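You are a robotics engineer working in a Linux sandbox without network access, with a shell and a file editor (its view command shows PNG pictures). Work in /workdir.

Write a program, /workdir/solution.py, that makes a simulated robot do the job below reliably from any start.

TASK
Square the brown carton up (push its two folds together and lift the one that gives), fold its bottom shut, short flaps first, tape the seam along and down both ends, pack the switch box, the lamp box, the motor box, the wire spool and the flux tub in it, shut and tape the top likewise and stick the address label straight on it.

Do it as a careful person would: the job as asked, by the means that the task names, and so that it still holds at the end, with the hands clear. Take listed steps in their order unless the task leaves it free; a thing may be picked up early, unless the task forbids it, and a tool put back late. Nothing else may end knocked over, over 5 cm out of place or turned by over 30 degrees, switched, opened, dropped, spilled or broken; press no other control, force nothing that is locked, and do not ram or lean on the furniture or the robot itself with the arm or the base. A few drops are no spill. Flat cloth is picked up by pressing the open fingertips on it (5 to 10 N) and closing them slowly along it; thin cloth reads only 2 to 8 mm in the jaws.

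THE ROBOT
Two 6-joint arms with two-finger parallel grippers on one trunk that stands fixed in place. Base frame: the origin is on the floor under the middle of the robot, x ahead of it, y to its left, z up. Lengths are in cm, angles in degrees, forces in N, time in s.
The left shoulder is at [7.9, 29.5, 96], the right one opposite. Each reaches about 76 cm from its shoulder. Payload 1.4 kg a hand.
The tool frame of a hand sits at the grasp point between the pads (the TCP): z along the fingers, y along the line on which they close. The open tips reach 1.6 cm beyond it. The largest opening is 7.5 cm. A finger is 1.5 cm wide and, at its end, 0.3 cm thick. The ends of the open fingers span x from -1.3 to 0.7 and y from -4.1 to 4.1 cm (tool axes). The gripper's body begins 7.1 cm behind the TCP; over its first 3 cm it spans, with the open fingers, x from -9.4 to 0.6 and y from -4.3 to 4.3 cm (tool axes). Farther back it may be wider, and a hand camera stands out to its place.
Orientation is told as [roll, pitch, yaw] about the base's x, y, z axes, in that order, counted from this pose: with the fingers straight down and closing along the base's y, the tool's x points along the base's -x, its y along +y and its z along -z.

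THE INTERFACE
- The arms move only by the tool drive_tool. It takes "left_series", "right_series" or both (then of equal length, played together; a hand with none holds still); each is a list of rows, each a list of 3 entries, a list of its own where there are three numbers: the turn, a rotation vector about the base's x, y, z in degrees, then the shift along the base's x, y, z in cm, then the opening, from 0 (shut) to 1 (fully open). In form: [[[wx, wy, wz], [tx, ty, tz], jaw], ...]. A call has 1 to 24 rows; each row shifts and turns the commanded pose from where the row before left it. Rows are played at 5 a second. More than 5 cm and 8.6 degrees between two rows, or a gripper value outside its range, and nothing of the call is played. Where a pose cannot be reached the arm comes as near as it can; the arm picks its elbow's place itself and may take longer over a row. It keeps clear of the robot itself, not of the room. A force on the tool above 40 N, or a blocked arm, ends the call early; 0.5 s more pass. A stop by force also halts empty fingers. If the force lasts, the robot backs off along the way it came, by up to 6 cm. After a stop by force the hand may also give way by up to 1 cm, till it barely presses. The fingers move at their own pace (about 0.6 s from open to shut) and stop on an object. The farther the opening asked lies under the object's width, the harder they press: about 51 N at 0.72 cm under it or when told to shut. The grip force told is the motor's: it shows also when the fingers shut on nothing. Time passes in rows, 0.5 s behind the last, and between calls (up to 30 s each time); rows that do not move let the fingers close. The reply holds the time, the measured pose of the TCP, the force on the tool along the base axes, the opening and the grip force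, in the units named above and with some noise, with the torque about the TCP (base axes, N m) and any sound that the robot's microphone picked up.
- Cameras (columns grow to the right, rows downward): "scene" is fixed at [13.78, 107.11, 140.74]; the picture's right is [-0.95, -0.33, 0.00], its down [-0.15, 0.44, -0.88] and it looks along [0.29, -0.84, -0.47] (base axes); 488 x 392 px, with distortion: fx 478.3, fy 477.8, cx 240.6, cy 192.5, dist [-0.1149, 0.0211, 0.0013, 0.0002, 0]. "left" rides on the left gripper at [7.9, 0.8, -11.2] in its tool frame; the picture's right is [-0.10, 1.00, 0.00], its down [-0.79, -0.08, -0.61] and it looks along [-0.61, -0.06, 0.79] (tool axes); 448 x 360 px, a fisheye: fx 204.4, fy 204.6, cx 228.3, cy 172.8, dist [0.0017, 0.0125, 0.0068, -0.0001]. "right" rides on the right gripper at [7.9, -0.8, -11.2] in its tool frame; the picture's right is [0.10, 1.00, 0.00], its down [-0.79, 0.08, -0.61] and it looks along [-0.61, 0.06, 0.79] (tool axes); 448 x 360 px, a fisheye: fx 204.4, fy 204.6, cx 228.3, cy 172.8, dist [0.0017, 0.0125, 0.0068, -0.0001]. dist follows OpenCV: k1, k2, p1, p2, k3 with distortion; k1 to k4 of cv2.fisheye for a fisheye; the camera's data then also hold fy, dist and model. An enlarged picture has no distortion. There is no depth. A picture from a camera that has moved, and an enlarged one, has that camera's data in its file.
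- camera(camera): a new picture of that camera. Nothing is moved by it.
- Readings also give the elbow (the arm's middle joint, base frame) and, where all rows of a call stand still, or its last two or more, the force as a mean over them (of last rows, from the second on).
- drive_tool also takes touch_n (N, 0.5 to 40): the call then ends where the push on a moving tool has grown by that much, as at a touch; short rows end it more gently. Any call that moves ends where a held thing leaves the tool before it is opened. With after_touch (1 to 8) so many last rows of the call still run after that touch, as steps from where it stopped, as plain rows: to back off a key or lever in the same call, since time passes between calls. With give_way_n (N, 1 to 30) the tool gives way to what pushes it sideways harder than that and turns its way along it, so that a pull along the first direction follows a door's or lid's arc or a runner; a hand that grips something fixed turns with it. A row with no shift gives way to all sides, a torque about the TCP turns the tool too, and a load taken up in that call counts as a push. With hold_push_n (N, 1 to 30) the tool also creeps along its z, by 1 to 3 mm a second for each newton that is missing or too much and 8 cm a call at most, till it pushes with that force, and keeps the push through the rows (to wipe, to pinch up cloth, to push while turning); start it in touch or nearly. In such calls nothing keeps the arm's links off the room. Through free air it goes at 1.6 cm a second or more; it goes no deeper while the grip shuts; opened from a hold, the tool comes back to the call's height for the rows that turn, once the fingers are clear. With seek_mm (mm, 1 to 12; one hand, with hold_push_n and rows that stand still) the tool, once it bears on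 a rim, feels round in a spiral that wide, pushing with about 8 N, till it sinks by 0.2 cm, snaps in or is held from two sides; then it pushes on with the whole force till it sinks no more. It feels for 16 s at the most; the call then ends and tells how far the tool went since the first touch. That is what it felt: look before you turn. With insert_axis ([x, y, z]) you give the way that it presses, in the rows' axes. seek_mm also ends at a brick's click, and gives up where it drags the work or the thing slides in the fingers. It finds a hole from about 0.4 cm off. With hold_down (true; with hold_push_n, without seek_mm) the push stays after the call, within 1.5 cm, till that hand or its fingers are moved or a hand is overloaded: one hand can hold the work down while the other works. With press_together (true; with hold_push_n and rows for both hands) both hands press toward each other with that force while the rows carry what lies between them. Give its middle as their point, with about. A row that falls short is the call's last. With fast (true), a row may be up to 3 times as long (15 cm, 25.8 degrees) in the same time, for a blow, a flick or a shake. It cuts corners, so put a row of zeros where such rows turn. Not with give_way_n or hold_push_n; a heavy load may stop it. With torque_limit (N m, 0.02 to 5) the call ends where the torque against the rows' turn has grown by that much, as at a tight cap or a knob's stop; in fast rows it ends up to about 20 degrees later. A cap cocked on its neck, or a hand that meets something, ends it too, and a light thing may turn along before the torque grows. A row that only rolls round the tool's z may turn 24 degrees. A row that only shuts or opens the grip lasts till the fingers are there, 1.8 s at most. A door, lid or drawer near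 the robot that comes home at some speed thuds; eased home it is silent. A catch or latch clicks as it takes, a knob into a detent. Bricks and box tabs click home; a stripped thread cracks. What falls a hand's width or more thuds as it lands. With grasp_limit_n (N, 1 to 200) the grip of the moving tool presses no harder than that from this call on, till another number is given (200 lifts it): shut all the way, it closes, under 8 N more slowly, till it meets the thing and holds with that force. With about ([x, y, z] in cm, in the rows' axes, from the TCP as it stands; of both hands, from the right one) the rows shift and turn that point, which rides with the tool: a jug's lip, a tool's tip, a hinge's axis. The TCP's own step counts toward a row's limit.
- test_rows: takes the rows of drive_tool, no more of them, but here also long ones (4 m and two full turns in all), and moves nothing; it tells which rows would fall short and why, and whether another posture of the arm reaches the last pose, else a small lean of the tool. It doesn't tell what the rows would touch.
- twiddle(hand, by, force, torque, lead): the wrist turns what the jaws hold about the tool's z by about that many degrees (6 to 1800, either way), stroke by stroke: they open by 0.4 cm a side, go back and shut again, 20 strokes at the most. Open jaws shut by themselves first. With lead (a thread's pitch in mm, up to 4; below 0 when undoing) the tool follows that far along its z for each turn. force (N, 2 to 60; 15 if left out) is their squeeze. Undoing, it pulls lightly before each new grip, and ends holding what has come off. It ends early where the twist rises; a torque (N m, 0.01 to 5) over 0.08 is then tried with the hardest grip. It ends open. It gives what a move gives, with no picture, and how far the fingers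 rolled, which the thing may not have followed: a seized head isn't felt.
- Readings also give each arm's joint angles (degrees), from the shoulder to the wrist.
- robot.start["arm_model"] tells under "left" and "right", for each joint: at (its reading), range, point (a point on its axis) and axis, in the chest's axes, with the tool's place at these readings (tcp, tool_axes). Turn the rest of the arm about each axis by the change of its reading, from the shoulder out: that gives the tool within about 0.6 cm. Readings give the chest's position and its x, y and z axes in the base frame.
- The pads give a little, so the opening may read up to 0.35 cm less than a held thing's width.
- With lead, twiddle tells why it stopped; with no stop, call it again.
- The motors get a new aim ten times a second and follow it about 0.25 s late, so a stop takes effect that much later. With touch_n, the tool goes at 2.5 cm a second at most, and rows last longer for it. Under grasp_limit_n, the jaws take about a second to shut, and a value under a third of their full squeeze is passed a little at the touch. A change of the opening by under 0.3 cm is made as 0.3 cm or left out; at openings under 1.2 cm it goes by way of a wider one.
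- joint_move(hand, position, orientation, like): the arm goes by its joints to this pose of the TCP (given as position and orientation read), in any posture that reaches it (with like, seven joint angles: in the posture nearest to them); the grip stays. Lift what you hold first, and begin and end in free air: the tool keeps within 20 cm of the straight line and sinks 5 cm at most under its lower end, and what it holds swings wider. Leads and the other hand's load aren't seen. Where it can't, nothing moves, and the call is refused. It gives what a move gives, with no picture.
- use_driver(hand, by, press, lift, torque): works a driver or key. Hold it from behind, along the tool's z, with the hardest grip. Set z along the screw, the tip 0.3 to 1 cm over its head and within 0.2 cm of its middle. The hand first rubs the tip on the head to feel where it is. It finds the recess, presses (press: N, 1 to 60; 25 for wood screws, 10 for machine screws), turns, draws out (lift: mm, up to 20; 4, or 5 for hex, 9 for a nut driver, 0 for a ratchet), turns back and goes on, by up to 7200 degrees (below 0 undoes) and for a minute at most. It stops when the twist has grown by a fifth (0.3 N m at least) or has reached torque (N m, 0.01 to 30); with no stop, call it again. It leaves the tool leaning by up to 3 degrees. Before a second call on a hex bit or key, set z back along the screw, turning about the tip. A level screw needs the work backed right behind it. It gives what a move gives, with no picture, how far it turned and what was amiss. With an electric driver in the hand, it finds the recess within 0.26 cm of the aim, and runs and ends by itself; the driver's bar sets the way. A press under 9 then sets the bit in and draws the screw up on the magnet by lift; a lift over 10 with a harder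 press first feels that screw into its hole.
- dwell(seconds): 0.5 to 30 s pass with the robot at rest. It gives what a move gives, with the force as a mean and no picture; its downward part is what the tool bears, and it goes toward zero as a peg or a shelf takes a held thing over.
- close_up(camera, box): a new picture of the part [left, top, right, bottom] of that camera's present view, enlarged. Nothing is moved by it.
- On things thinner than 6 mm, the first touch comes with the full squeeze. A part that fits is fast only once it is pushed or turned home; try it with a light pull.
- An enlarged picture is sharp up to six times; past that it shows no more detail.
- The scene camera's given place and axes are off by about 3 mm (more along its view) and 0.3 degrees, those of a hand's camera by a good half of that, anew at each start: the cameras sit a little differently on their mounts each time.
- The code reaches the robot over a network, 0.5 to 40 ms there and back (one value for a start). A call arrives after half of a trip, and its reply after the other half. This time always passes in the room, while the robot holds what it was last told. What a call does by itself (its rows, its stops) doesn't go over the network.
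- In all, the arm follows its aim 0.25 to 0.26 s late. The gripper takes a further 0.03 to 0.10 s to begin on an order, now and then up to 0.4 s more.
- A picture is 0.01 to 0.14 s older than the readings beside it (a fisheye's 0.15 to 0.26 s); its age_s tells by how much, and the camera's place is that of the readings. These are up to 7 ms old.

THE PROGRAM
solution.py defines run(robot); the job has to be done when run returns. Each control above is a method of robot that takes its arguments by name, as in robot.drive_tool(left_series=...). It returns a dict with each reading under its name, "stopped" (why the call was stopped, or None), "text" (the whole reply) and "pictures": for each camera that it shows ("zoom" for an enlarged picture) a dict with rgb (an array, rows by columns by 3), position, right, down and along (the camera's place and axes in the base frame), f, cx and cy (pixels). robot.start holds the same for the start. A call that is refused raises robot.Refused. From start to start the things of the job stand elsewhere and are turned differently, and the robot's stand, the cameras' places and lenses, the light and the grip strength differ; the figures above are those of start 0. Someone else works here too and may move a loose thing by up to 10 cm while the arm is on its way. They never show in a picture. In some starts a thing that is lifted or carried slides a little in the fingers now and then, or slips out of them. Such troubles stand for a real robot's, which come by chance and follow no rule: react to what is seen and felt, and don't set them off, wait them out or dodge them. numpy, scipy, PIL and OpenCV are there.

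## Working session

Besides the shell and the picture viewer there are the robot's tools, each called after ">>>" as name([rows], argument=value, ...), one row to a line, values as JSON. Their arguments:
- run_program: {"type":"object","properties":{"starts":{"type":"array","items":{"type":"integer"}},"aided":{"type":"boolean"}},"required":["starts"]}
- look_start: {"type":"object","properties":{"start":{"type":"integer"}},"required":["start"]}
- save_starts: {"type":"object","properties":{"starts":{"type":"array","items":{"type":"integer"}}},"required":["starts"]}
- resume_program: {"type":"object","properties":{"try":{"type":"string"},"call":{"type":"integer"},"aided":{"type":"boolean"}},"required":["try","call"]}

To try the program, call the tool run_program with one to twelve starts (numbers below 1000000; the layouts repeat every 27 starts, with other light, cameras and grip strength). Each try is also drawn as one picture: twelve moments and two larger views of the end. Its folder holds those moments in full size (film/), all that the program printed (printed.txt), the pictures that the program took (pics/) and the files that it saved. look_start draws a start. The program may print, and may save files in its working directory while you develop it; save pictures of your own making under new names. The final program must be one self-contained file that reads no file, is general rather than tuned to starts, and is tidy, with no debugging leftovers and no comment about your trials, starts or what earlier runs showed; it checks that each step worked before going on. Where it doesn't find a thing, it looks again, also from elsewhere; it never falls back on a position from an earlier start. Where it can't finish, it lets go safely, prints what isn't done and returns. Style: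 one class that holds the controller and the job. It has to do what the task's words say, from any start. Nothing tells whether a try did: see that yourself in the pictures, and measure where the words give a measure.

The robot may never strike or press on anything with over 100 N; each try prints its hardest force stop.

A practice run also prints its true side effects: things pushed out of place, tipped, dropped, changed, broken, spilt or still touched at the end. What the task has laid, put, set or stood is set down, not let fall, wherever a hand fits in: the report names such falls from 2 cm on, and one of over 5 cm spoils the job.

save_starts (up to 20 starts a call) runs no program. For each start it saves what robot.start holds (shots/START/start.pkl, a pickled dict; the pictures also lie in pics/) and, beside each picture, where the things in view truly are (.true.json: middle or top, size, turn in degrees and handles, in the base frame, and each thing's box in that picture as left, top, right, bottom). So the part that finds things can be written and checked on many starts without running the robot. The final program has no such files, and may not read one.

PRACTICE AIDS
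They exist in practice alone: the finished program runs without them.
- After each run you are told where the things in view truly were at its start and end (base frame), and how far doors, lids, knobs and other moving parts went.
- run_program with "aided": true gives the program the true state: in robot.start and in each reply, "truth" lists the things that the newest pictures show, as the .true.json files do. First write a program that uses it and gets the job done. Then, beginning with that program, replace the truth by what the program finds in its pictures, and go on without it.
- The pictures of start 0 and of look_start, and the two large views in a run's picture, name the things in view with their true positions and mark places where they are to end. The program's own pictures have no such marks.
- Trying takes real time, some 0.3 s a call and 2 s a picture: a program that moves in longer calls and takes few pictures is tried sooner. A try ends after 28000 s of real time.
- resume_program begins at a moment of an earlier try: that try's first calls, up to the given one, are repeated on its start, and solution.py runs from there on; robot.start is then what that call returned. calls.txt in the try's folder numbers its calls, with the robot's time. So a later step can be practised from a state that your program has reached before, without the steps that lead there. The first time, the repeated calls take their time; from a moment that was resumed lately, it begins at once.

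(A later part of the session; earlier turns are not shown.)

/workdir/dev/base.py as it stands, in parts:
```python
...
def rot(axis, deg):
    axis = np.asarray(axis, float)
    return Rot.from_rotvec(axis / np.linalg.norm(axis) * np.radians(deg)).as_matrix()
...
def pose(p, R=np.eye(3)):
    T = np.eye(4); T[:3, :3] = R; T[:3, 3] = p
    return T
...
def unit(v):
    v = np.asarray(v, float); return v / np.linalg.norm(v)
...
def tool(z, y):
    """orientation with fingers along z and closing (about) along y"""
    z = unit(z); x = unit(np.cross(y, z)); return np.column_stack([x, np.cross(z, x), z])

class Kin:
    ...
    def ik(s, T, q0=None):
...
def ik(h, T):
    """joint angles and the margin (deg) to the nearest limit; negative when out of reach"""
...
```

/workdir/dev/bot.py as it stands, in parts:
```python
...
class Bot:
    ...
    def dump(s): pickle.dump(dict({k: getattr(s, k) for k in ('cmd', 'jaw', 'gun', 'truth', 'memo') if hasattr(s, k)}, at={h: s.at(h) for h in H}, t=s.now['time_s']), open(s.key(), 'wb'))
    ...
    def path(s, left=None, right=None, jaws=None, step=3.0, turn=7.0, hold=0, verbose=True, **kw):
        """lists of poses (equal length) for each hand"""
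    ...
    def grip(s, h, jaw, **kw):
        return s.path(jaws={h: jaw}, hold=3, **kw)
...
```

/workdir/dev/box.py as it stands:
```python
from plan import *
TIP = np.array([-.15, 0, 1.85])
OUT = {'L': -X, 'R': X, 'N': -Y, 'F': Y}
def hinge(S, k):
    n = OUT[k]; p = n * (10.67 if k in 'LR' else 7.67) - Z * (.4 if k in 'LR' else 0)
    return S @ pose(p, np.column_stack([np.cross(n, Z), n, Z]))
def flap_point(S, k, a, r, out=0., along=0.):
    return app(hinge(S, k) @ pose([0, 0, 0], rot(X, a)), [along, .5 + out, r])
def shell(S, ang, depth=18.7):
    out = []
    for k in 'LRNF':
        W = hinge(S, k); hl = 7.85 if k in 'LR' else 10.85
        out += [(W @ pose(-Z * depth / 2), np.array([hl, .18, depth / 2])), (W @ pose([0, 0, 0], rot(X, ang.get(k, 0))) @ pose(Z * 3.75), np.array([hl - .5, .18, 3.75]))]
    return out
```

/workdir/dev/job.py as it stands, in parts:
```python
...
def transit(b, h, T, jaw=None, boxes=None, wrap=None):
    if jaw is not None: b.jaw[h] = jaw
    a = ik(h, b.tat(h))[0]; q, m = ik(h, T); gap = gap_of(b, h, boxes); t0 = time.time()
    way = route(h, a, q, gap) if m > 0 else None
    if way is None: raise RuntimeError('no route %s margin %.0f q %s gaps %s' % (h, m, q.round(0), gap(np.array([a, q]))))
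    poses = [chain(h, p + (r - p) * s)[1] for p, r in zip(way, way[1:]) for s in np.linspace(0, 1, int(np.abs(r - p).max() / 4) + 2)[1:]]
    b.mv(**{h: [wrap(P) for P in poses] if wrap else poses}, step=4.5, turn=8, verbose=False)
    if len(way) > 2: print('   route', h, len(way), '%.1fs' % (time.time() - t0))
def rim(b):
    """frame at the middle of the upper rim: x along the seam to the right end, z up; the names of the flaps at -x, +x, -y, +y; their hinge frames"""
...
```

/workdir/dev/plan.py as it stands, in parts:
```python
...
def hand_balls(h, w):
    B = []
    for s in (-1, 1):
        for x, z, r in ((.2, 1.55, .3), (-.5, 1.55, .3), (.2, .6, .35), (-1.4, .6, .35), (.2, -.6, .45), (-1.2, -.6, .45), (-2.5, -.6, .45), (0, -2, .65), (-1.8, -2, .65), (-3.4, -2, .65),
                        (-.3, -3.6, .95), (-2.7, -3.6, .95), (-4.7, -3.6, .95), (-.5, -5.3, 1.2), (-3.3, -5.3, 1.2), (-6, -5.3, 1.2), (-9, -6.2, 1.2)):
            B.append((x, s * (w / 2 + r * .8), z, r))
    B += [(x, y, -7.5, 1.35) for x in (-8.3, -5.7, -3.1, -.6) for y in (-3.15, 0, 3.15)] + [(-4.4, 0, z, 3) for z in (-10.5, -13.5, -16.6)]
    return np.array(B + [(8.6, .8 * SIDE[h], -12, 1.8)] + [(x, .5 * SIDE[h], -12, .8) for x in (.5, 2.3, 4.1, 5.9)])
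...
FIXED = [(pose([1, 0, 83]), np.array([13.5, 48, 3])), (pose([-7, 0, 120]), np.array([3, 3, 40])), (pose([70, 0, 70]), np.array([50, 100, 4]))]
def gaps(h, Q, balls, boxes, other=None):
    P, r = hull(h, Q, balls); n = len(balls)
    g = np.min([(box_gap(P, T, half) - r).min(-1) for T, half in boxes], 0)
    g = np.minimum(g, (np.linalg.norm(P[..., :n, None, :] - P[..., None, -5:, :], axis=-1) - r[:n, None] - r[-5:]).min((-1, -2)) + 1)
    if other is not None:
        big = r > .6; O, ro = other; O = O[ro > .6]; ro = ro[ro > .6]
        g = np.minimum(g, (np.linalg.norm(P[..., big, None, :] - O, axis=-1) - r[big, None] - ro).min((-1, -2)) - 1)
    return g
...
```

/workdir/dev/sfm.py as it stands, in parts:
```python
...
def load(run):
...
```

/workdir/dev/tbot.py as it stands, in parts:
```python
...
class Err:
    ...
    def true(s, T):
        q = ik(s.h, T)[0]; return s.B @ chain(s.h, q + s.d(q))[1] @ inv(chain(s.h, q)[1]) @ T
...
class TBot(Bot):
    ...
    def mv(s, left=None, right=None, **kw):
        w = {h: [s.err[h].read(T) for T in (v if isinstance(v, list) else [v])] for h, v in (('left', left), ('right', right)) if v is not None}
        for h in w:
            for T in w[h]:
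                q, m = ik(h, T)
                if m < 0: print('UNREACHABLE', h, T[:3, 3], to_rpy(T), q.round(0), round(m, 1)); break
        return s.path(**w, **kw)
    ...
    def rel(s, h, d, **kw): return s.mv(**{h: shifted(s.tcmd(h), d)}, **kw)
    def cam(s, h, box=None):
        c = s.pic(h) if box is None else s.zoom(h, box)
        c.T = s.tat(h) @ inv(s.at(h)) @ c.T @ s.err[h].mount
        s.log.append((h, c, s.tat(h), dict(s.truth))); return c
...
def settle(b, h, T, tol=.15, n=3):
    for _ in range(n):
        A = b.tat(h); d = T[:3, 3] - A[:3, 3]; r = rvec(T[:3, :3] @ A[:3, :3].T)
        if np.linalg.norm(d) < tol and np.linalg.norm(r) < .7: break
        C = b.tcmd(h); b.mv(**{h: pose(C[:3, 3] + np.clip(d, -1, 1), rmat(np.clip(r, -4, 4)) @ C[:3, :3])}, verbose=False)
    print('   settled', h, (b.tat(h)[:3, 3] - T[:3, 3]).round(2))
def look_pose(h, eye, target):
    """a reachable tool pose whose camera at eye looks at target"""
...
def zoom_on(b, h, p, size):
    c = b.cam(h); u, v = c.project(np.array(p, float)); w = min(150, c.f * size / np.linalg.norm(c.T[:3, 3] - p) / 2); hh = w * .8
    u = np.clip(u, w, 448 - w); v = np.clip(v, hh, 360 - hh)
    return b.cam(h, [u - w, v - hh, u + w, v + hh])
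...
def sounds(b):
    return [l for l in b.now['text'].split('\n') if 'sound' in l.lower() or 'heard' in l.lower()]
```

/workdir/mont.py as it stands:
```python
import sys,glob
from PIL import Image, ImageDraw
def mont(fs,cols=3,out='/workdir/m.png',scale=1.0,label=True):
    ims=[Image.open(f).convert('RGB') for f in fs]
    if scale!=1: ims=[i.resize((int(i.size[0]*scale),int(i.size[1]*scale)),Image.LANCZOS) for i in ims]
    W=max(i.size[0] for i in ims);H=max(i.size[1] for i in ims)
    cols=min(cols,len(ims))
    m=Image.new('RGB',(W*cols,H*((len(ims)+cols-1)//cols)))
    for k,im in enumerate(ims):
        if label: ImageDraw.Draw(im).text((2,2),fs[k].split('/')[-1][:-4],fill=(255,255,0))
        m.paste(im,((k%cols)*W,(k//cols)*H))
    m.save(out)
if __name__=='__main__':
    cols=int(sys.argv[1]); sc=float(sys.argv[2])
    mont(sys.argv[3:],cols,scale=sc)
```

View /workdir/m.png

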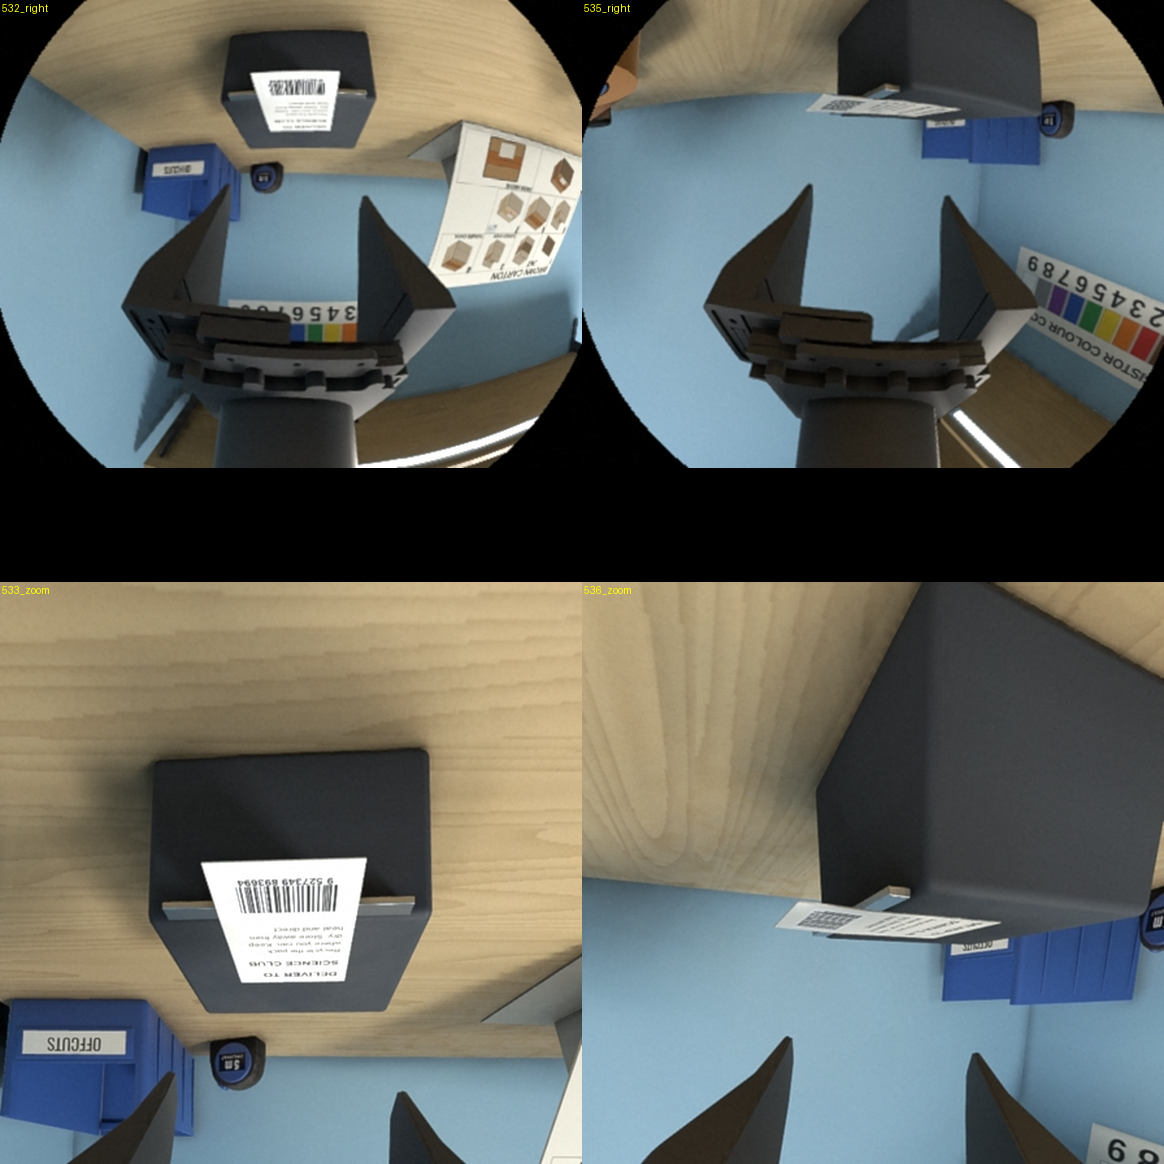

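```bash
cd /workdir; cat > t14.py <<'E'
import sys,json; sys.path.insert(0,'dev')
from plan import *
from box import *
L=[]
for n in range(27):
    t={x['name']:x for x in json.load(open('shots/%d/pics/000_scene.true.json'%n))['things']}
    if 'address label' in t: L.append((t['address label']['centre'],t['address label']['yaw']+90))
def g(phi,up,back=0):
    R=tool(rot(Z,phi)@X,Z*up); p=np.array([-4.5+1.7,0,0.])-Y*np.sign(phi)*min(abs(phi)/30,1)*1.2
    return pose(p-R@(TIP+[0,0,back]),R)
for up in (1,-1):
  for phi in (0,15,30,40,50,60):
    ms=[min(ik('right',pose(c,rot(Z,y))@g(phi,up,bk))[1] for bk in (0,4)) for c,y in L]
    out=''
    for yaw in (-45,-35,-25):
      S=pose([43,0,85.3],rot(Z,yaw))
      for y in (-4.3,4.3):
        for t in (20,35):
            T=S@pose([-4.5,y,.5],rot(Y,t))@pose([4.5,0,0])@g(phi,up); q,m=ik('right',T)
            gp=gaps('right',q,hand_balls('right',0),FIXED); gc=gaps('right',q,hand_balls('right',0),[(S@pose([0,0,-5.6]),np.array([10.85,7.85,5.6]))])
            out+=' %3.0f/%.0f/%.1f'%(m,gp,gc)
      out+=' |'
    print(up,phi,'x',g(phi,up)[:3,0].round(1),'pick',np.sort(ms)[:4].round(0),out)
E
python3 t14.py; ls runs/*/pics | grep -c zoom; ls pics | head -20
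```

```text
1 0 x [0. 1. 0.] pick [-71. -66. -63. -60.]  -13/6/-0.5 -31/6/-0.8 -30/6/-0.5 -36/6/-0.8 | -33/6/-0.5 -48/6/-0.8 -37/6/-0.5 -51/6/-0.8 | -59/6/-0.5 -54/6/-0.8 -60/6/-0.5 -56/6/-0.8 |
1 15 x [-0.3  1.   0. ] pick [-67. -63. -59. -52.]  -38/4/-0.5 -49/6/-0.9 -50/6/-1.7 -56/6/-0.9 | -49/4/-0.5 -52/6/-0.9 -44/6/-1.7 -50/6/-0.9 | -19/5/-0.5 -31/6/-0.9 -21/6/-1.7 -33/6/-0.9 |
1 30 x [-0.5  0.9  0. ] pick [-65. -63. -62. -62.]  -40/3/-0.6 -50/6/-0.9 -30/6/-2.6 -44/6/-1.4 | -14/3/-0.6 -29/6/-0.9 -12/6/-2.6 -29/6/-1.4 |   0/4/-0.6 -14/6/-0.9  -2/6/-2.6 -17/6/-1.4 |
1 40 x [-0.6  0.8  0. ] pick [-65. -64. -64. -63.]  -16/2/-0.6 -33/4/-1.0 -11/6/-2.6 -30/6/-2.0 |  -2/3/-0.6 -18/5/-1.0  -2/5/-2.6 -19/6/-2.0 |  -4/2/-0.6  -7/6/-1.0   4/5/-2.6 -10/6/-2.0 |
1 50 x [-0.8  0.6  0. ] pick [-68. -65. -65. -64.]   -3/1/-0.7 -21/3/-1.0  -2/5/-3.1 -19/6/-2.4 | -10/1/-0.7 -11/4/-1.0   4/5/-3.1 -12/6/-2.4 | -15/2/-0.7  -3/4/-1.0   5/5/-3.1  -6/6/-2.4 |
1 60 x [-0.9  0.5  0. ] pick [-79. -65. -65. -65.]  -15/-0/-0.9 -13/1/-1.1   4/4/-2.9 -13/5/-3.0 | -22/0/-0.9  -9/2/-1.1  -0/5/-2.9  -8/6/-3.0 | -21/2/-0.9  -8/3/-1.1  -2/6/-2.9  -3/6/-3.0 |
-1 0 x [ 0. -1.  0.] pick [-68. -66. -63. -62.]  -30/6/-0.5  -3/6/-0.8 -35/6/-1.4 -26/6/-1.5 |  10/6/-0.5  23/6/-0.8 -15/6/-0.7 -10/6/-1.1 |  18/6/-0.5  33/6/-0.8  10/6/-0.5   9/6/-0.8 |
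-1 15 x [ 0.3 -1.   0. ] pick [-69. -69. -61. -61.]   18/6/-0.5  32/6/-0.9   1/6/-0.5   6/6/-0.9 |  18/6/-0.5  33/6/-0.9  18/6/-0.5  25/6/-0.9 |  23/6/-0.5  37/6/-0.9  23/6/-0.5  37/6/-0.9 |
-1 30 x [ 0.5 -0.9  0. ] pick [-71. -63. -63. -57.]   17/6/-0.6  31/6/-0.9  20/6/-0.6  33/6/-0.9 |  24/5/-0.6  37/6/-0.9  26/6/-0.6  38/6/-0.9 |  35/5/-0.6  38/6/-0.9  35/6/-0.6  46/6/-0.9 |
-1 40 x [ 0.6 -0.8  0. ] pick [-64. -64. -58. -56.]   22/4/-0.6  34/6/-1.0  26/6/-1.2  37/6/-1.0 |  32/4/-0.6  37/6/-1.0  35/6/-1.2  45/6/-1.0 |  18/4/-0.6  29/6/-1.0  32/6/-1.2  50/6/-1.0 |
-1 50 x [ 0.8 -0.6  0. ] pick [-65. -63. -63. -59.]   28/3/-0.6  37/6/-1.0  34/6/-2.2  43/6/-1.0 |  13/3/-0.6  28/6/-1.0  27/6/-2.2  45/6/-1.0 |   2/3/-0.6  21/6/-1.0  19/5/-2.2  37/6/-1.0 |
-1 60 x [ 0.9 -0.5  0. ] pick [-65. -64. -64. -63.]    8/2/-0.7  24/5/-1.1  21/5/-2.7  35/6/-1.5 |  -3/2/-0.7  14/5/-1.1  13/4/-2.7  28/6/-1.5 | -11/2/-0.7   8/5/-1.1   7/4/-2.7  22/6/-1.5 |
438
```

```bash
cd /workdir; cat > t14.py <<'E'
import sys,json; sys.path.insert(0,'dev')
from plan import *
from box import *
L=[]
for n in range(27):
    t={x['name']:x for x in json.load(open('shots/%d/pics/000_scene.true.json'%n))['things']}
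    if 'address label' in t: L.append((t['address label']['centre'],t['address label']['yaw']+90))
def g(phi,up,th,back=0):
    R=rot(Y,th)@tool(rot(Z,phi)@X,Z*up); p=np.array([-4.5+1.7,0,0.])
    return pose(p-R@(TIP+[0,0,back]),R)
for n,(c,y) in enumerate(L):
    out=''
    for phi in (0,15,30):
        for th in (0,15,30,45,60):
            Q=[ik('right',pose(c,rot(Z,y))@g(phi,-1,th,bk)) for bk in (0,4)]
            out+=' %3.0f'%min(m for q,m in Q)
        out+=' |'
    print(n,np.round(c[:2]),round(y),out)
E
python3 t14.py
```

```text
0 [ 52. -51.] -7  -36  -3  16  13  12 | -28  12   6   2   2 | -17  -2 -13 -14 -11 |
1 [ 60. -36.] 3  -27   3  24  23  22 | -23   9  17  15  14 | -15  15   7   3   3 |
2 [ 49. -31.] 5  -62 -31   8  22  27 | -59 -23  10  17  17 | -46  -2   3   1   3 |
3 [ 49. -37.] -18  -51 -16  15  28  44 | -60 -29   9  23  36 | -57 -25  11  24  26 |
4 [ 47. -45.] 3  -55 -17   8   5   5 | -42   2  -9 -10  -8 | -26 -43 -39 -32 -24 |
5 [ 49. -49.] 15  -30   1 -12 -16 -15 | -17 -35 -37 -33 -28 | -34 -48 -58 -54 -43 |
6 [ 47. -42.] -29  -48 -10  17  30  47 | -60 -29   8  22  40 | -63 -34   7  20  33 |
7 [ 48. -52.] -2  -41  -4   7   3   3 | -30   3  -8 -11  -9 | -17 -37 -37 -31 -24 |
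8 [ 41. -38.] 21  -68 -16 -18 -16 -12 | -48 -55 -51 -39 -28 |  -7 -30 -57 -61 -45 |
9 [ 54. -43.] 33  -14 -16 -28 -30 -28 | -37 -54 -57 -48 -40 | -62 -23 -47 -61 -53 |
10 [ 58. -36.] 19  -27   8   7   3   2 | -18   5  -6 -10  -9 |  -6 -27 -32 -29 -23 |
11 [ 50. -39.] 22  -40   5  -7 -10 -10 | -26 -24 -30 -28 -23 | -24 -62 -61 -49 -38 |
12 [ 58. -34.] 3  -33  -3  26  25  25 | -31   2  19  17  17 | -23  16   9   6   6 |
13 [ 54. -32.] 20  -41  -6  11   8   7 | -31   8  -2  -5  -4 | -18 -20 -27 -24 -19 |
14 [ 42. -44.] 25  -41 -44 -42 -37 -31 | -12 -47 -59 -57 -45 | -25 -11 -38 -56 -58 |
15 [ 52. -38.] 17  -40  -2   5   1   0 | -28  -1 -12 -14 -12 | -15 -47 -42 -35 -27 |
16 [ 55. -42.] -13  -36  -5  27  32  32 | -37  -5  25  25  24 | -31   4  17  15  14 |
17 [ 45. -40.] -28  -53 -14  13  26  43 | -67 -38   4  17  35 | -71 -44   2  15  33 |
18 [ 57. -41.] -11  -31  -1  31  32  32 | -33  -1  26  25  25 | -27   7  18  16  15 |
19 [ 48. -33.] 0  -63 -32   7  21  29 | -62 -27   9  19  19 | -49  -6   6   4   5 |
20 [ 44. -46.] -23  -66 -36   5  19  35 | -70 -39   4  18  25 | -59 -18  11  11  11 |
21 [ 55. -30.] -19  -26  10  36  48  55 | -37  -5  25  38  49 | -42 -13  21  33  42 |
22 [ 64. -36.] -10  -15  13  34  36  37 | -18  10  30  30  30 | -15  14  24  24  23 |
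23 [ 60. -30.] -33   -2  33  42  48  31 | -13  18  48  59  50 | -22   4  35  47  58 |
24 [ 61. -37.] 5  -25   5  21  20  19 | -21  12  14  11  11 | -12  12   2  -1  -1 |
25 [ 48. -34.] 26  -51  -5  -5  -8  -7 | -35 -23 -29 -26 -20 | -16 -59 -61 -48 -37 |
26 [ 59. -40.] -3  -29   1  25  24  24 | -26   6  18  16  15 | -18  16   8   5   5 |
```

```bash
cd /workdir; cat > t14.py <<'E'
import sys,json; sys.path.insert(0,'dev')
from plan import *
from box import *
L=[]
for n in range(27):
    t={x['name']:x for x in json.load(open('shots/%d/pics/000_scene.true.json'%n))['things']}
    if 'address label' in t: L.append((t['address label']['centre'],t['address label']['yaw']+90))
def g(phi,up,th,psi=0,back=0):
    R=rot(Y,th)@rot(X,psi)@tool(rot(Z,phi)@X,Z*up); p=np.array([-4.5+1.7,0,0.])
    return pose(p-R@(TIP+[0,0,back]),R)
for n,(c,y) in enumerate(L):
    out=''
    for up,psi in ((-1,0),(-1,15),(-1,-15),(1,0)):
      for phi in (-40,-25,-10,0,15):
        best=max((min(ik('right',pose(c,rot(Z,y))@g(phi,up,th,psi,bk))[1] for bk in (0,3)),th) for th in (20,30,40))
        out+=' %3.0f'%best[0]
      out+=' |'
    print('%2d'%n,np.round(c[:2]),'%3d'%round(y),out)
print('place')
for yaw in (-45,-35,-25,-10,10,55):
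  S=pose([43,0,85.3],rot(Z,yaw)); out=''
  for up in (-1,1):
    for phi in (-40,-25,-10,0,15):
      for y in (-4.3,4.3):
        out+=' %3.0f'%min(ik('right',S@pose([-4.5,y,.5+dz],rot(Y,28))@pose([4.5,0,0])@g(phi,up,0))[1] for dz in (0,4))
      out+=','
    out+=' |'
  print(yaw,out)
E
python3 t14.py
```

```text
 0 [ 52. -51.]  -7   28  24  20  16  12 |  46  39  34  30  25 |   8   8   5   4  -6 |  35  35  40  47  46 |
 1 [ 60. -36.]   3   36  31  27  24  21 |  44  47  42  39  35 |  14  14  11  10   4 |  26  32  38  41  47 |
 2 [ 49. -31.]   5   33  29  20  18  18 |  40  36  25  20  18 |  24  21  16  12   4 |  16  19  19  22  32 |
 3 [ 49. -37.] -18   28  40  31  25  19 |  36  45  35  26  18 |  21  36  27  23  21 | -12  11  18  19  22 |
 4 [ 47. -45.]   3   24  17  13   9  -1 |  34  25  22  22  13 |   5   4   0  -4 -20 |  15  18  26  35  41 |
 5 [ 49. -49.]  15    9   9   6  -3 -33 |  26  22  20  12 -12 |  -6  -5  -7 -19 -49 |  24  33  47  45  37 |
 6 [ 47. -42.] -29   28  37  34  26  18 |  36  43  38  28  16 |  20  32  30  24  20 | -30   3  12  17  18 |
 7 [ 48. -52.]  -2   21  19  14  11  -0 |  39  33  26  23  20 |   3   2  -1  -3 -19 |  24  27  37  46  41 |
 8 [ 41. -38.]  21    0  -4  -2 -10 -39 |  10   4   7   2 -23 | -42 -17 -16 -27 -54 |  -4   5  19  30  36 |
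 9 [ 54. -43.]  33    6   8  -4 -19 -49 |  21  18   9  -3 -33 | -11  -7 -17 -35 -60 |  34  47  48  42  17 |
10 [ 58. -36.]  19   21  18  13  13   2 |  37  33  28  24  22 |   1   3   3  -2 -17 |  36  40  49  56  42 |
11 [ 50. -39.]  22   14  13   4   2 -24 |  29  24  18  17  -2 |  -4  -6  -7 -14 -42 |  18  25  38  47  37 |
12 [ 58. -34.]   3   37  34  29  26  20 |  42  50  44  40  35 |  17  16  14  11   5 |  23  29  36  39  45 |
13 [ 54. -32.]  20   25  22  17  12   5 |  42  36  29  25  18 |   5   4   2   0 -13 |  27  29  37  45  43 |
14 [ 42. -44.]  25    1  -2 -14 -37 -55 |   8   9  -0 -20 -45 | -36 -17 -28 -54 -43 |   6  20  38  40  36 |
15 [ 52. -38.]  17   19  18  12  11  -4 |  37  31  24  21  17 |   2   0  -3  -4 -23 |  24  28  38  47  40 |
16 [ 55. -42.] -13   32  41  35  32  26 |  39  53  45  39  34 |  26  23  20  17  11 |  17  23  29  33  39 |
17 [ 45. -40.] -28   28  36  31  22  13 |  36  42  34  24  12 |  19  31  26  20  15 | -34  -1  10  13  13 |
18 [ 57. -41.] -11   33  41  35  32  26 |  39  53  50  43  39 |  25  23  19  17  11 |  17  23  29  33  38 |
19 [ 48. -33.]   0   32  29  20  17  19 |  39  37  25  19  17 |  27  22  16  14   5 |  13  18  17  20  30 |
20 [ 44. -46.] -23   29  31  20  15  14 |  37  38  24  17  12 |  24  23  15  13  10 |   6  17  13  15  23 |
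21 [ 55. -30.] -19   25  36  49  45  34 |  25  42  52  46  33 |  19  32  42  37  32 | -35  -2  13  15  21 |
22 [ 64. -36.] -10   29  44  38  35  30 |  31  48  53  50  46 |  28  26  23  20  15 |  14  22  25  28  33 |
23 [ 60. -30.] -33  -23  17  38  51  56 | -19  19  37  51  55 | -17  20  40  50  44 | -50 -33  -3   7  14 |
24 [ 61. -37.]   5   32  28  25  22  18 |  46  44  40  37  32 |  12  11   9   8   1 |  29  35  40  43  50 |
25 [ 48. -34.]  26   15  12   6   3 -22 |  25  19  18  13  -1 | -10  -3  -9 -13 -41 |  11  18  30  41  38 |
26 [ 59. -40.]  -3   38  32  28  25  20 |  43  49  43  39  36 |  16  15  12  11   5 |  25  31  37  40  46 |
place
-45  -54 -81, -46 -67, -36 -48, -26 -31,  25  -1, | -58 -60, -51 -49, -20 -37, -24 -29, -46 -55, |
-35  -51 -72, -41 -55, -22 -33,  12 -13,  26  20, | -56 -55, -32 -45, -28 -31, -42 -46, -51 -48, |
-25  -47 -62, -34 -42,  12 -15,  26   7,  30  30, | -53 -52, -26 -39, -47 -47, -57 -58, -27 -29, |
-10  -37 -41,  11 -19,  26  18,  31  29,  40  40, | -28 -45, -53 -47, -37 -46, -19 -27,  -2  -8, |
10   19 -17,  26  24,  38  33,  37  42,  27  43, | -51 -54, -14 -32,   4  -7,  11   2,  18  10, |
55   26  36,  23  30,  19  24,  15  23,   6  17, |  27  25,  29  23,  35  25,  42  30,  37  40, |
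```

```bash
cd /workdir; tail -3 runs/073_start1/calls.txt; cat >> dev/job.py <<'E'
def label_grip(phi, th, psi=0, back=0, deep=1.5):
    R = rot(Y, th) @ rot(X, psi) @ tool(rot(Z, phi) @ X, -Z); p = np.array([-4.5, 0, 0.]) + rot(Y, th) @ X * deep
    return pose(p - R @ (TIP + [0, 0, back]), R)
def lab(b, tag=''):
    t = b.truth['address label']; print('#%d' % b.n, tag, t['centre'], t['size'], t['yaw'], t['tilt'], t['foot_top_z'], b.F('right'), b.now['right_width'], b.now['stopped'] or '', *sounds(b))
E
cat > solution.py <<'E'
import sys; sys.path.insert(0,'/workdir/dev')
from pack import *
def run(robot):
    b=TBot(robot,1); b.pic('scene'); S=b.memo['S']
    c,y=b.T('address label'); L=pose(c,rot(Z,y+90)); b.memo['L']=L; a=(15,30,20)
    transit(b,'left',look_pose('left',np.array([52,-12,88.]),c),jaw=1)
    transit(b,'right',L@label_grip(*a,5),jaw=.35); b.cam('right'); lab(b,'before')
    T=L@label_grip(*a); b.mv(right=T,step=1,verbose=False); settle(b,'right',T); lab(b,'at'); zoom_on(b,'left',c-X*3,16)
    b.grip('right',0,verbose=False); lab(b,'shut'); zoom_on(b,'left',c-X*3,16)
    for d in ((-.3,0,1),(-.7,0,1.5),(-1,0,2),(-2,0,3)):
        b.rel('right',d,step=.7,verbose=False); lab(b,'pull'); zoom_on(b,'left',c-X*3+Z*2,22)
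    b.cam('right')
    b.dump()
E
```

```text
449 720.4 s drive_tool
450 720.4 s camera
451 720.5 s close_up
```

>>> resume_program(try="073_start1", call=451, aided=true)

```text
start 1: the program ran to its end; ended at 747 s after 26 calls; force stops 0; side effects: parcel goods was pushed out of place; parcel label is still touched; picture: runs/074_start1/film.png
truly, at the start (base frame, cm): brown carton middle [52.3, 15.6, 74.2], turned -91.0 degrees; switch box middle [48.6, 40.3, 75.6], turned -82.0 degrees; brown carton inside top [47.3, 15.6, 81.8], turned -91.0 degrees; lamp box middle [56.7, 44.7, 75.7], turned 7.0 degrees; motor box middle [56.8, 37.1, 76.1], turned 2.0 degrees; wire spool middle [40.8, 43.7, 75.8], turned 95.0 degrees; flux tub middle [41.6, 35.7, 76.3], turned -85.0 degrees; address label middle [60.3, -36.1, 81.5], turned -87.0 degrees; brown carton back bottom flap middle [42.8, 0.7, 75.1], turned to 0.0 degrees (shut 90.0, open 0.0); brown carton front bottom flap middle [42.9, 15.7, 74.2], turned to 0.0 degrees (shut 90.0, open 0.0); brown carton left bottom flap middle [43.3, 18.7, 74.8], turned to 0.0 degrees (shut 90.0, open 0.0); brown carton back wall middle [52.1, 0.6, 75.1], turned to 178.0 degrees (shut 90.0, open 0.0); brown carton left wall middle [52.3, 18.6, 74.8], turned to 2.0 degrees (shut 90.0, open 0.0); order tray middle [49.1, 40.3, 74.6], turned -85.0 degrees; blue tape gun middle [51.7, -18.1, 76.9], turned 11.0 degrees; brown carton back top flap middle [61.5, 0.5, 75.1], turned to 0.0 degrees (shut 90.0, open 0.0)
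truly, at the end (base frame, cm): brown carton middle [48.5, 8.6, 79.7], turned -39.0 degrees; address label middle [55.7, -35.7, 86.3], turned -98.0 degrees; blue tape gun middle [38.5, -30.7, 76.9], turned -75.0 degrees; label feeder middle [64.2, -35.8, 77.7], turned -88.0 degrees; brown carton right wall middle [52.2, -4.1, 79.7], turned to 89.4 degrees (shut 90.0, open 0.0); brown carton back wall middle [39.1, -3.5, 79.7], turned to 90.6 degrees (shut 90.0, open 0.0); brown carton back top flap middle [41.5, -0.5, 85.3], turned to 90.3 degrees (shut 90.0, open 0.0); brown carton front top flap middle [46.2, 5.6, 85.3], turned to 90.3 degrees (shut 90.0, open 0.0); brown carton left top flap middle [38.5, 6.8, 84.8], turned to 91.0 degrees (shut 90.0, open 0.0); brown carton left wall middle [35.4, 9.2, 79.7], turned to 89.4 degrees (shut 90.0, open 0.0)
truly, parts that move: brown carton back bottom flap turns from 90 (shut) to 0 (open) degrees: 0 at the start, 0 to 0 on the way, 0 at the end; brown carton front bottom flap turns from 90 (shut) to 0 (open) degrees: 0 at the start, 0 to 90 on the way, 90 at the end; brown carton left bottom flap turns from 90 (shut) to 0 (open) degrees: 0 at the start, 0 to 0 on the way, 0 at the end; brown carton back wall turns from 90 (shut) to 0 (open) degrees: 178 at the start, 90.6 to 178 on the way, 90.6 at the end; brown carton left wall turns from 90 (shut) to 0 (open) degrees: 2 at the start, 2 to 89.4 on the way, 89.4 at the end; brown carton back top flap turns from 90 (shut) to 0 (open) degrees: 0 at the start, 0 to 90.3 on the way, 90.3 at the end; brown carton front top flap turns from 90 (shut) to 0 (open) degrees: 90.3 at the start, 90.3 to 90.3 on the way, 90.3 at the end; brown carton left top flap turns from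 90 (shut) to 0 (open) degrees: 91 at the start, 91 to 91 on the way, 91 at the end
STATE nearest 0 0.1826129717376352
   SHORT ['left hand out of reach, approached as far as the arm can: row 6 (row 6: the arm would meet the other arm; short by 1.1 cm and 4.0 degrees)']
   route left 5 10.9s
   route right 4 12.7s
#6 before [60.3, -36.1, 81.5] [5.6, 9.0, 0.0] -87.0 0 [81.4, 81.6] [ 2.3 -0.3 -3.6] 2.66 
   settled right [ 0.06 -0.04 -0.03]
#8 at [60.3, -36.1, 81.5] [5.6, 9.0, 0.0] -87.0 0 [81.4, 81.6] [ 1.4 -1.  -1.9] 2.66 
#11 shut [61.0, -36.7, 82.9] [5.6, 9.0, 0.0] -97.0 16 [81.5, 84.3] [-1.3 -0.8  3.4] 0.03 
#14 pull [60.6, -36.6, 82.9] [5.6, 9.0, 0.0] -97.0 17 [81.5, 84.4] [ 1.2 -0.2 -1.4] 0.03 
#17 pull [59.2, -36.4, 83.1] [5.6, 9.0, 0.0] -98.0 18 [81.5, 84.6] [ 1.2  0.4 -4.1] 0.03 
#20 pull [58.0, -35.9, 84.1] [5.6, 9.0, 0.0] -98.0 30 [81.5, 86.7] [ 1.8  0.  -1.4] 0.03 
#23 pull [55.7, -35.7, 86.3] [5.6, 9.0, 0.0] -98.0 41 [82.9, 89.6] [ 1.5 -0.3  0.2] 0.03
```

```bash
cd /workdir; python3 mont.py 3 0.9 runs/074_start1/pics/*zoom*.png $(ls runs/074_start1/pics/*right*.png)
```

```text
(no output)
```

View /workdir/m.png

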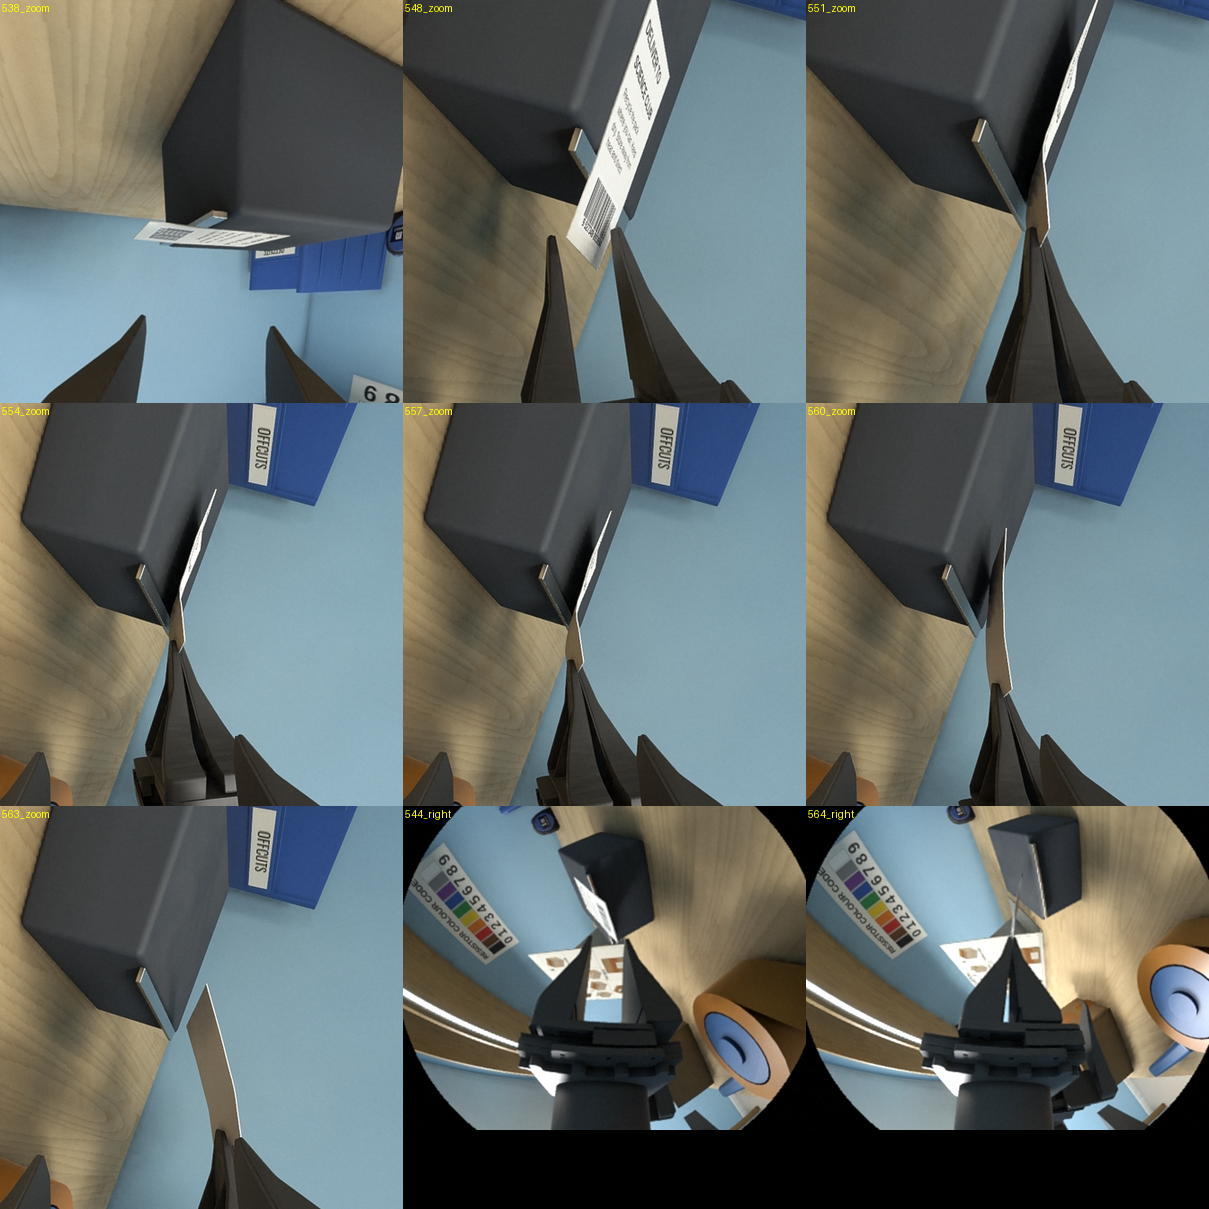

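```bash
cd /workdir; tail -1 runs/074_start1/calls.txt; cat > solution.py <<'E'
import sys; sys.path.insert(0,'/workdir/dev')
from pack import *
def run(robot):
    b=TBot(robot,1); b.pic('scene'); S=rim(b)[0]; b.memo['S']=S
    T=b.tat('right'); n=-T[:3,1]; t=b.truth['address label']; a=rot(Z,t['yaw']+90)@rot(Y,t['tilt'])@X; a=unit(a-n*(a@n))
    e=np.array(t['centre'])-4.5*(rot(Z,t['yaw']+90)@rot(Y,t['tilt'])@X)
    E=pose(e,np.column_stack([a,np.cross(n,a),n])); g=inv(E)@T; print('grip',app(g,TIP),g[:3,2]); b.memo['g']=g
    transit(b,'left',pose([42,28,100],rpy(0,-25,0)),jaw=0)
    at=lambda x,z,th: S@pose([x,-4.3,z],rot(Y,th))@g
    transit(b,'right',at(-3.5,9,30)); b.cam('right'); lab(b,'above')
    def look(): b.see(app(S,[0,-4,0]),25); t=b.truth['address label']; print('   in S',app(inv(S),t['centre']).round(2),t['yaw']+90-np.degrees(np.arctan2(S[1,0],S[0,0])))
    for k in ((-2.8,6,30),(-3.2,5,30),(-3.8,3.5,28),(-4.2,2,25),(-4.3,1.1,22)):
        b.mv(right=at(*k),step=.6,hold=1,verbose=False); look(); lab(b,str(k))
    b.cam('right')
    b.grip('right',.12,verbose=False); look(); lab(b,'open'); b.cam('right')
    for i in range(3):
        b.rel('right',S[:3,:3]@[-1,0,0],step=.5,verbose=False); look(); lab(b,'back')
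    b.rel('right',[0,0,4]); b.cam('right')
    b.dump()
E
```

```text
477 746.9 s camera
```

>>> resume_program(try="074_start1", call=477, aided=true)

```text
start 1: the program ran to its end; ended at 770 s after 27 calls; force stops 0; side effects: parcel goods was pushed out of place; picture: runs/075_start1/film.png
truly, at the start (base frame, cm): brown carton middle [52.3, 15.6, 74.2], turned -91.0 degrees; switch box middle [48.6, 40.3, 75.6], turned -82.0 degrees; brown carton inside top [47.3, 15.6, 81.8], turned -91.0 degrees; lamp box middle [56.7, 44.7, 75.7], turned 7.0 degrees; motor box middle [56.8, 37.1, 76.1], turned 2.0 degrees; wire spool middle [40.8, 43.7, 75.8], turned 95.0 degrees; flux tub middle [41.6, 35.7, 76.3], turned -85.0 degrees; address label middle [60.3, -36.1, 81.5], turned -87.0 degrees; brown carton back bottom flap middle [42.8, 0.7, 75.1], turned to 0.0 degrees (shut 90.0, open 0.0); brown carton front bottom flap middle [42.9, 15.7, 74.2], turned to 0.0 degrees (shut 90.0, open 0.0); brown carton left bottom flap middle [43.3, 18.7, 74.8], turned to 0.0 degrees (shut 90.0, open 0.0); brown carton back wall middle [52.1, 0.6, 75.1], turned to 178.0 degrees (shut 90.0, open 0.0); brown carton left wall middle [52.3, 18.6, 74.8], turned to 2.0 degrees (shut 90.0, open 0.0); order tray middle [49.1, 40.3, 74.6], turned -85.0 degrees; blue tape gun middle [51.7, -18.1, 76.9], turned 11.0 degrees; brown carton back top flap middle [61.5, 0.5, 75.1], turned to 0.0 degrees (shut 90.0, open 0.0)
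truly, at the end (base frame, cm): brown carton middle [48.4, 8.5, 79.7], turned -39.0 degrees; address label middle [41.1, -1.2, 85.5], turned -120.0 degrees; brown carton left top flap middle [38.3, 6.9, 84.9], turned to 90.9 degrees (shut 90.0, open 0.0); brown carton back top flap middle [41.2, -0.5, 85.3], turned to 90.2 degrees (shut 90.0, open 0.0); brown carton back wall middle [38.8, -3.5, 79.7], turned to 90.6 degrees (shut 90.0, open 0.0); brown carton left wall middle [35.3, 9.3, 79.7], turned to 89.4 degrees (shut 90.0, open 0.0); brown carton front top flap middle [46.0, 5.6, 85.3], turned to 90.2 degrees (shut 90.0, open 0.0); brown carton right wall middle [51.9, -4.2, 79.7], turned to 89.4 degrees (shut 90.0, open 0.0); order tray middle [49.2, 51.7, 74.6], turned -84.0 degrees; blue tape gun middle [38.5, -30.7, 76.9], turned -75.0 degrees
truly, parts that move: brown carton back bottom flap turns from 90 (shut) to 0 (open) degrees: 0 at the start, 0 to 90 on the way, 90 at the end; brown carton front bottom flap turns from 90 (shut) to 0 (open) degrees: 0 at the start, 0 to 0 on the way, 0 at the end; brown carton left bottom flap turns from 90 (shut) to 0 (open) degrees: 0 at the start, 0 to 0 on the way, 0 at the end; brown carton back wall turns from 90 (shut) to 0 (open) degrees: 178 at the start, 90.6 to 178 on the way, 90.6 at the end; brown carton left wall turns from 90 (shut) to 0 (open) degrees: 2 at the start, 2 to 89.4 on the way, 89.4 at the end; brown carton back top flap turns from 90 (shut) to 0 (open) degrees: 0 at the start, 0 to 90.3 on the way, 90.2 at the end; brown carton left top flap turns from 90 (shut) to 0 (open) degrees: 91 at the start, 90.9 to 91 on the way, 90.9 at the end; brown carton front top flap turns from 90 (shut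) to 0 (open) degrees: 90.3 at the start, 90.2 to 90.3 on the way, 90.2 at the end
STATE nearest 0 0.20130635490653853
grip [ 1.59 -0.76 -0.22] [0.89 0.46 0.  ]
   route right 3 10.0s
#4 above [41.4, -1.2, 91.3] [5.6, 9.0, 0.0] -119.0 38 [88.5, 94.2] [-0.5 -6.6 -0.4] 0.03 
   in S [ 0.81 -4.4   3.3 ] 9.393340176638517
#7 (-2.8, 6, 30) [41.7, -1.4, 88.6] [5.6, 9.0, 0.0] -119.0 37 [85.7, 91.4] [ 0.6 -0.2  1.4] 0.03 
   in S [ 1.08 -4.57  2.5 ] 9.393340176638517
#9 (-3.2, 5, 30) [41.8, -1.7, 87.8] [5.6, 9.0, 0.0] -119.0 29 [85.5, 90.2] [ 0.  -2.5  0.6] 0.03 
   in S [ 0.87 -4.48  1.8 ] 9.393340176638517
#11 (-3.8, 3.5, 28) [41.7, -1.5, 87.1] [5.6, 9.0, 0.0] -119.0 19 [85.5, 88.7] [ 0.4 -0.8  0.9] 0.03 
   in S [ 0.59 -4.45  1.1 ] 9.393340176638517
#13 (-4.2, 2, 25) [41.5, -1.3, 86.4] [5.6, 9.0, 0.0] -119.0 7 [85.5, 87.3] [0.5 3.4 0.2] 0.03 
   in S [ 0.58 -4.59  0.9 ] 9.393340176638517
#15 (-4.3, 1.1, 22) [41.4, -1.4, 86.2] [5.6, 9.0, 0.0] -119.0 5 [85.5, 87.0] [-1.   0.   1.2] 0.03 
   in S [ 0.44 -4.57  0.6 ] 9.393340176638517
#18 open [41.3, -1.3, 85.9] [5.6, 9.0, 0.0] -119.0 6 [85.5, 86.4] [-0.2 -0.7  2.7] 1.01 
   in S [ 0.44 -4.57  0.5 ] 9.393340176638517
#21 back [41.3, -1.3, 85.8] [5.6, 9.0, 0.0] -119.0 4 [85.5, 86.2] [ 0.7 -0.9  1. ] 1.01 
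   in S [ 0.36 -4.63  0.2 ] 9.393340176638517
#23 back [41.2, -1.3, 85.5] [5.6, 9.0, 0.0] -119.0 0 [85.5, 85.6] [-1.  -5.   2.5] 1.01 
   in S [ 0.22 -4.62  0.2 ] 8.393340176638517
#25 back [41.1, -1.2, 85.5] [5.6, 9.0, 0.0] -120.0 0 [85.5, 85.6] [ 1.2 -3.5  1. ] 1.01 
#26 t770  r [34.4  2.2 90. ] [-71.  -9.  76.] e [ 0.1 -0.2 -0.2] [-1. -1. -1.] F [ 0.7  0.5 -0.5] w 1.01
```

```bash
cd /workdir; python3 mont.py 4 0.7 runs/075_start1/pics/*zoom*.png $(ls runs/075_start1/pics/*right*.png | tail -3)
```

```text
(no output)
```

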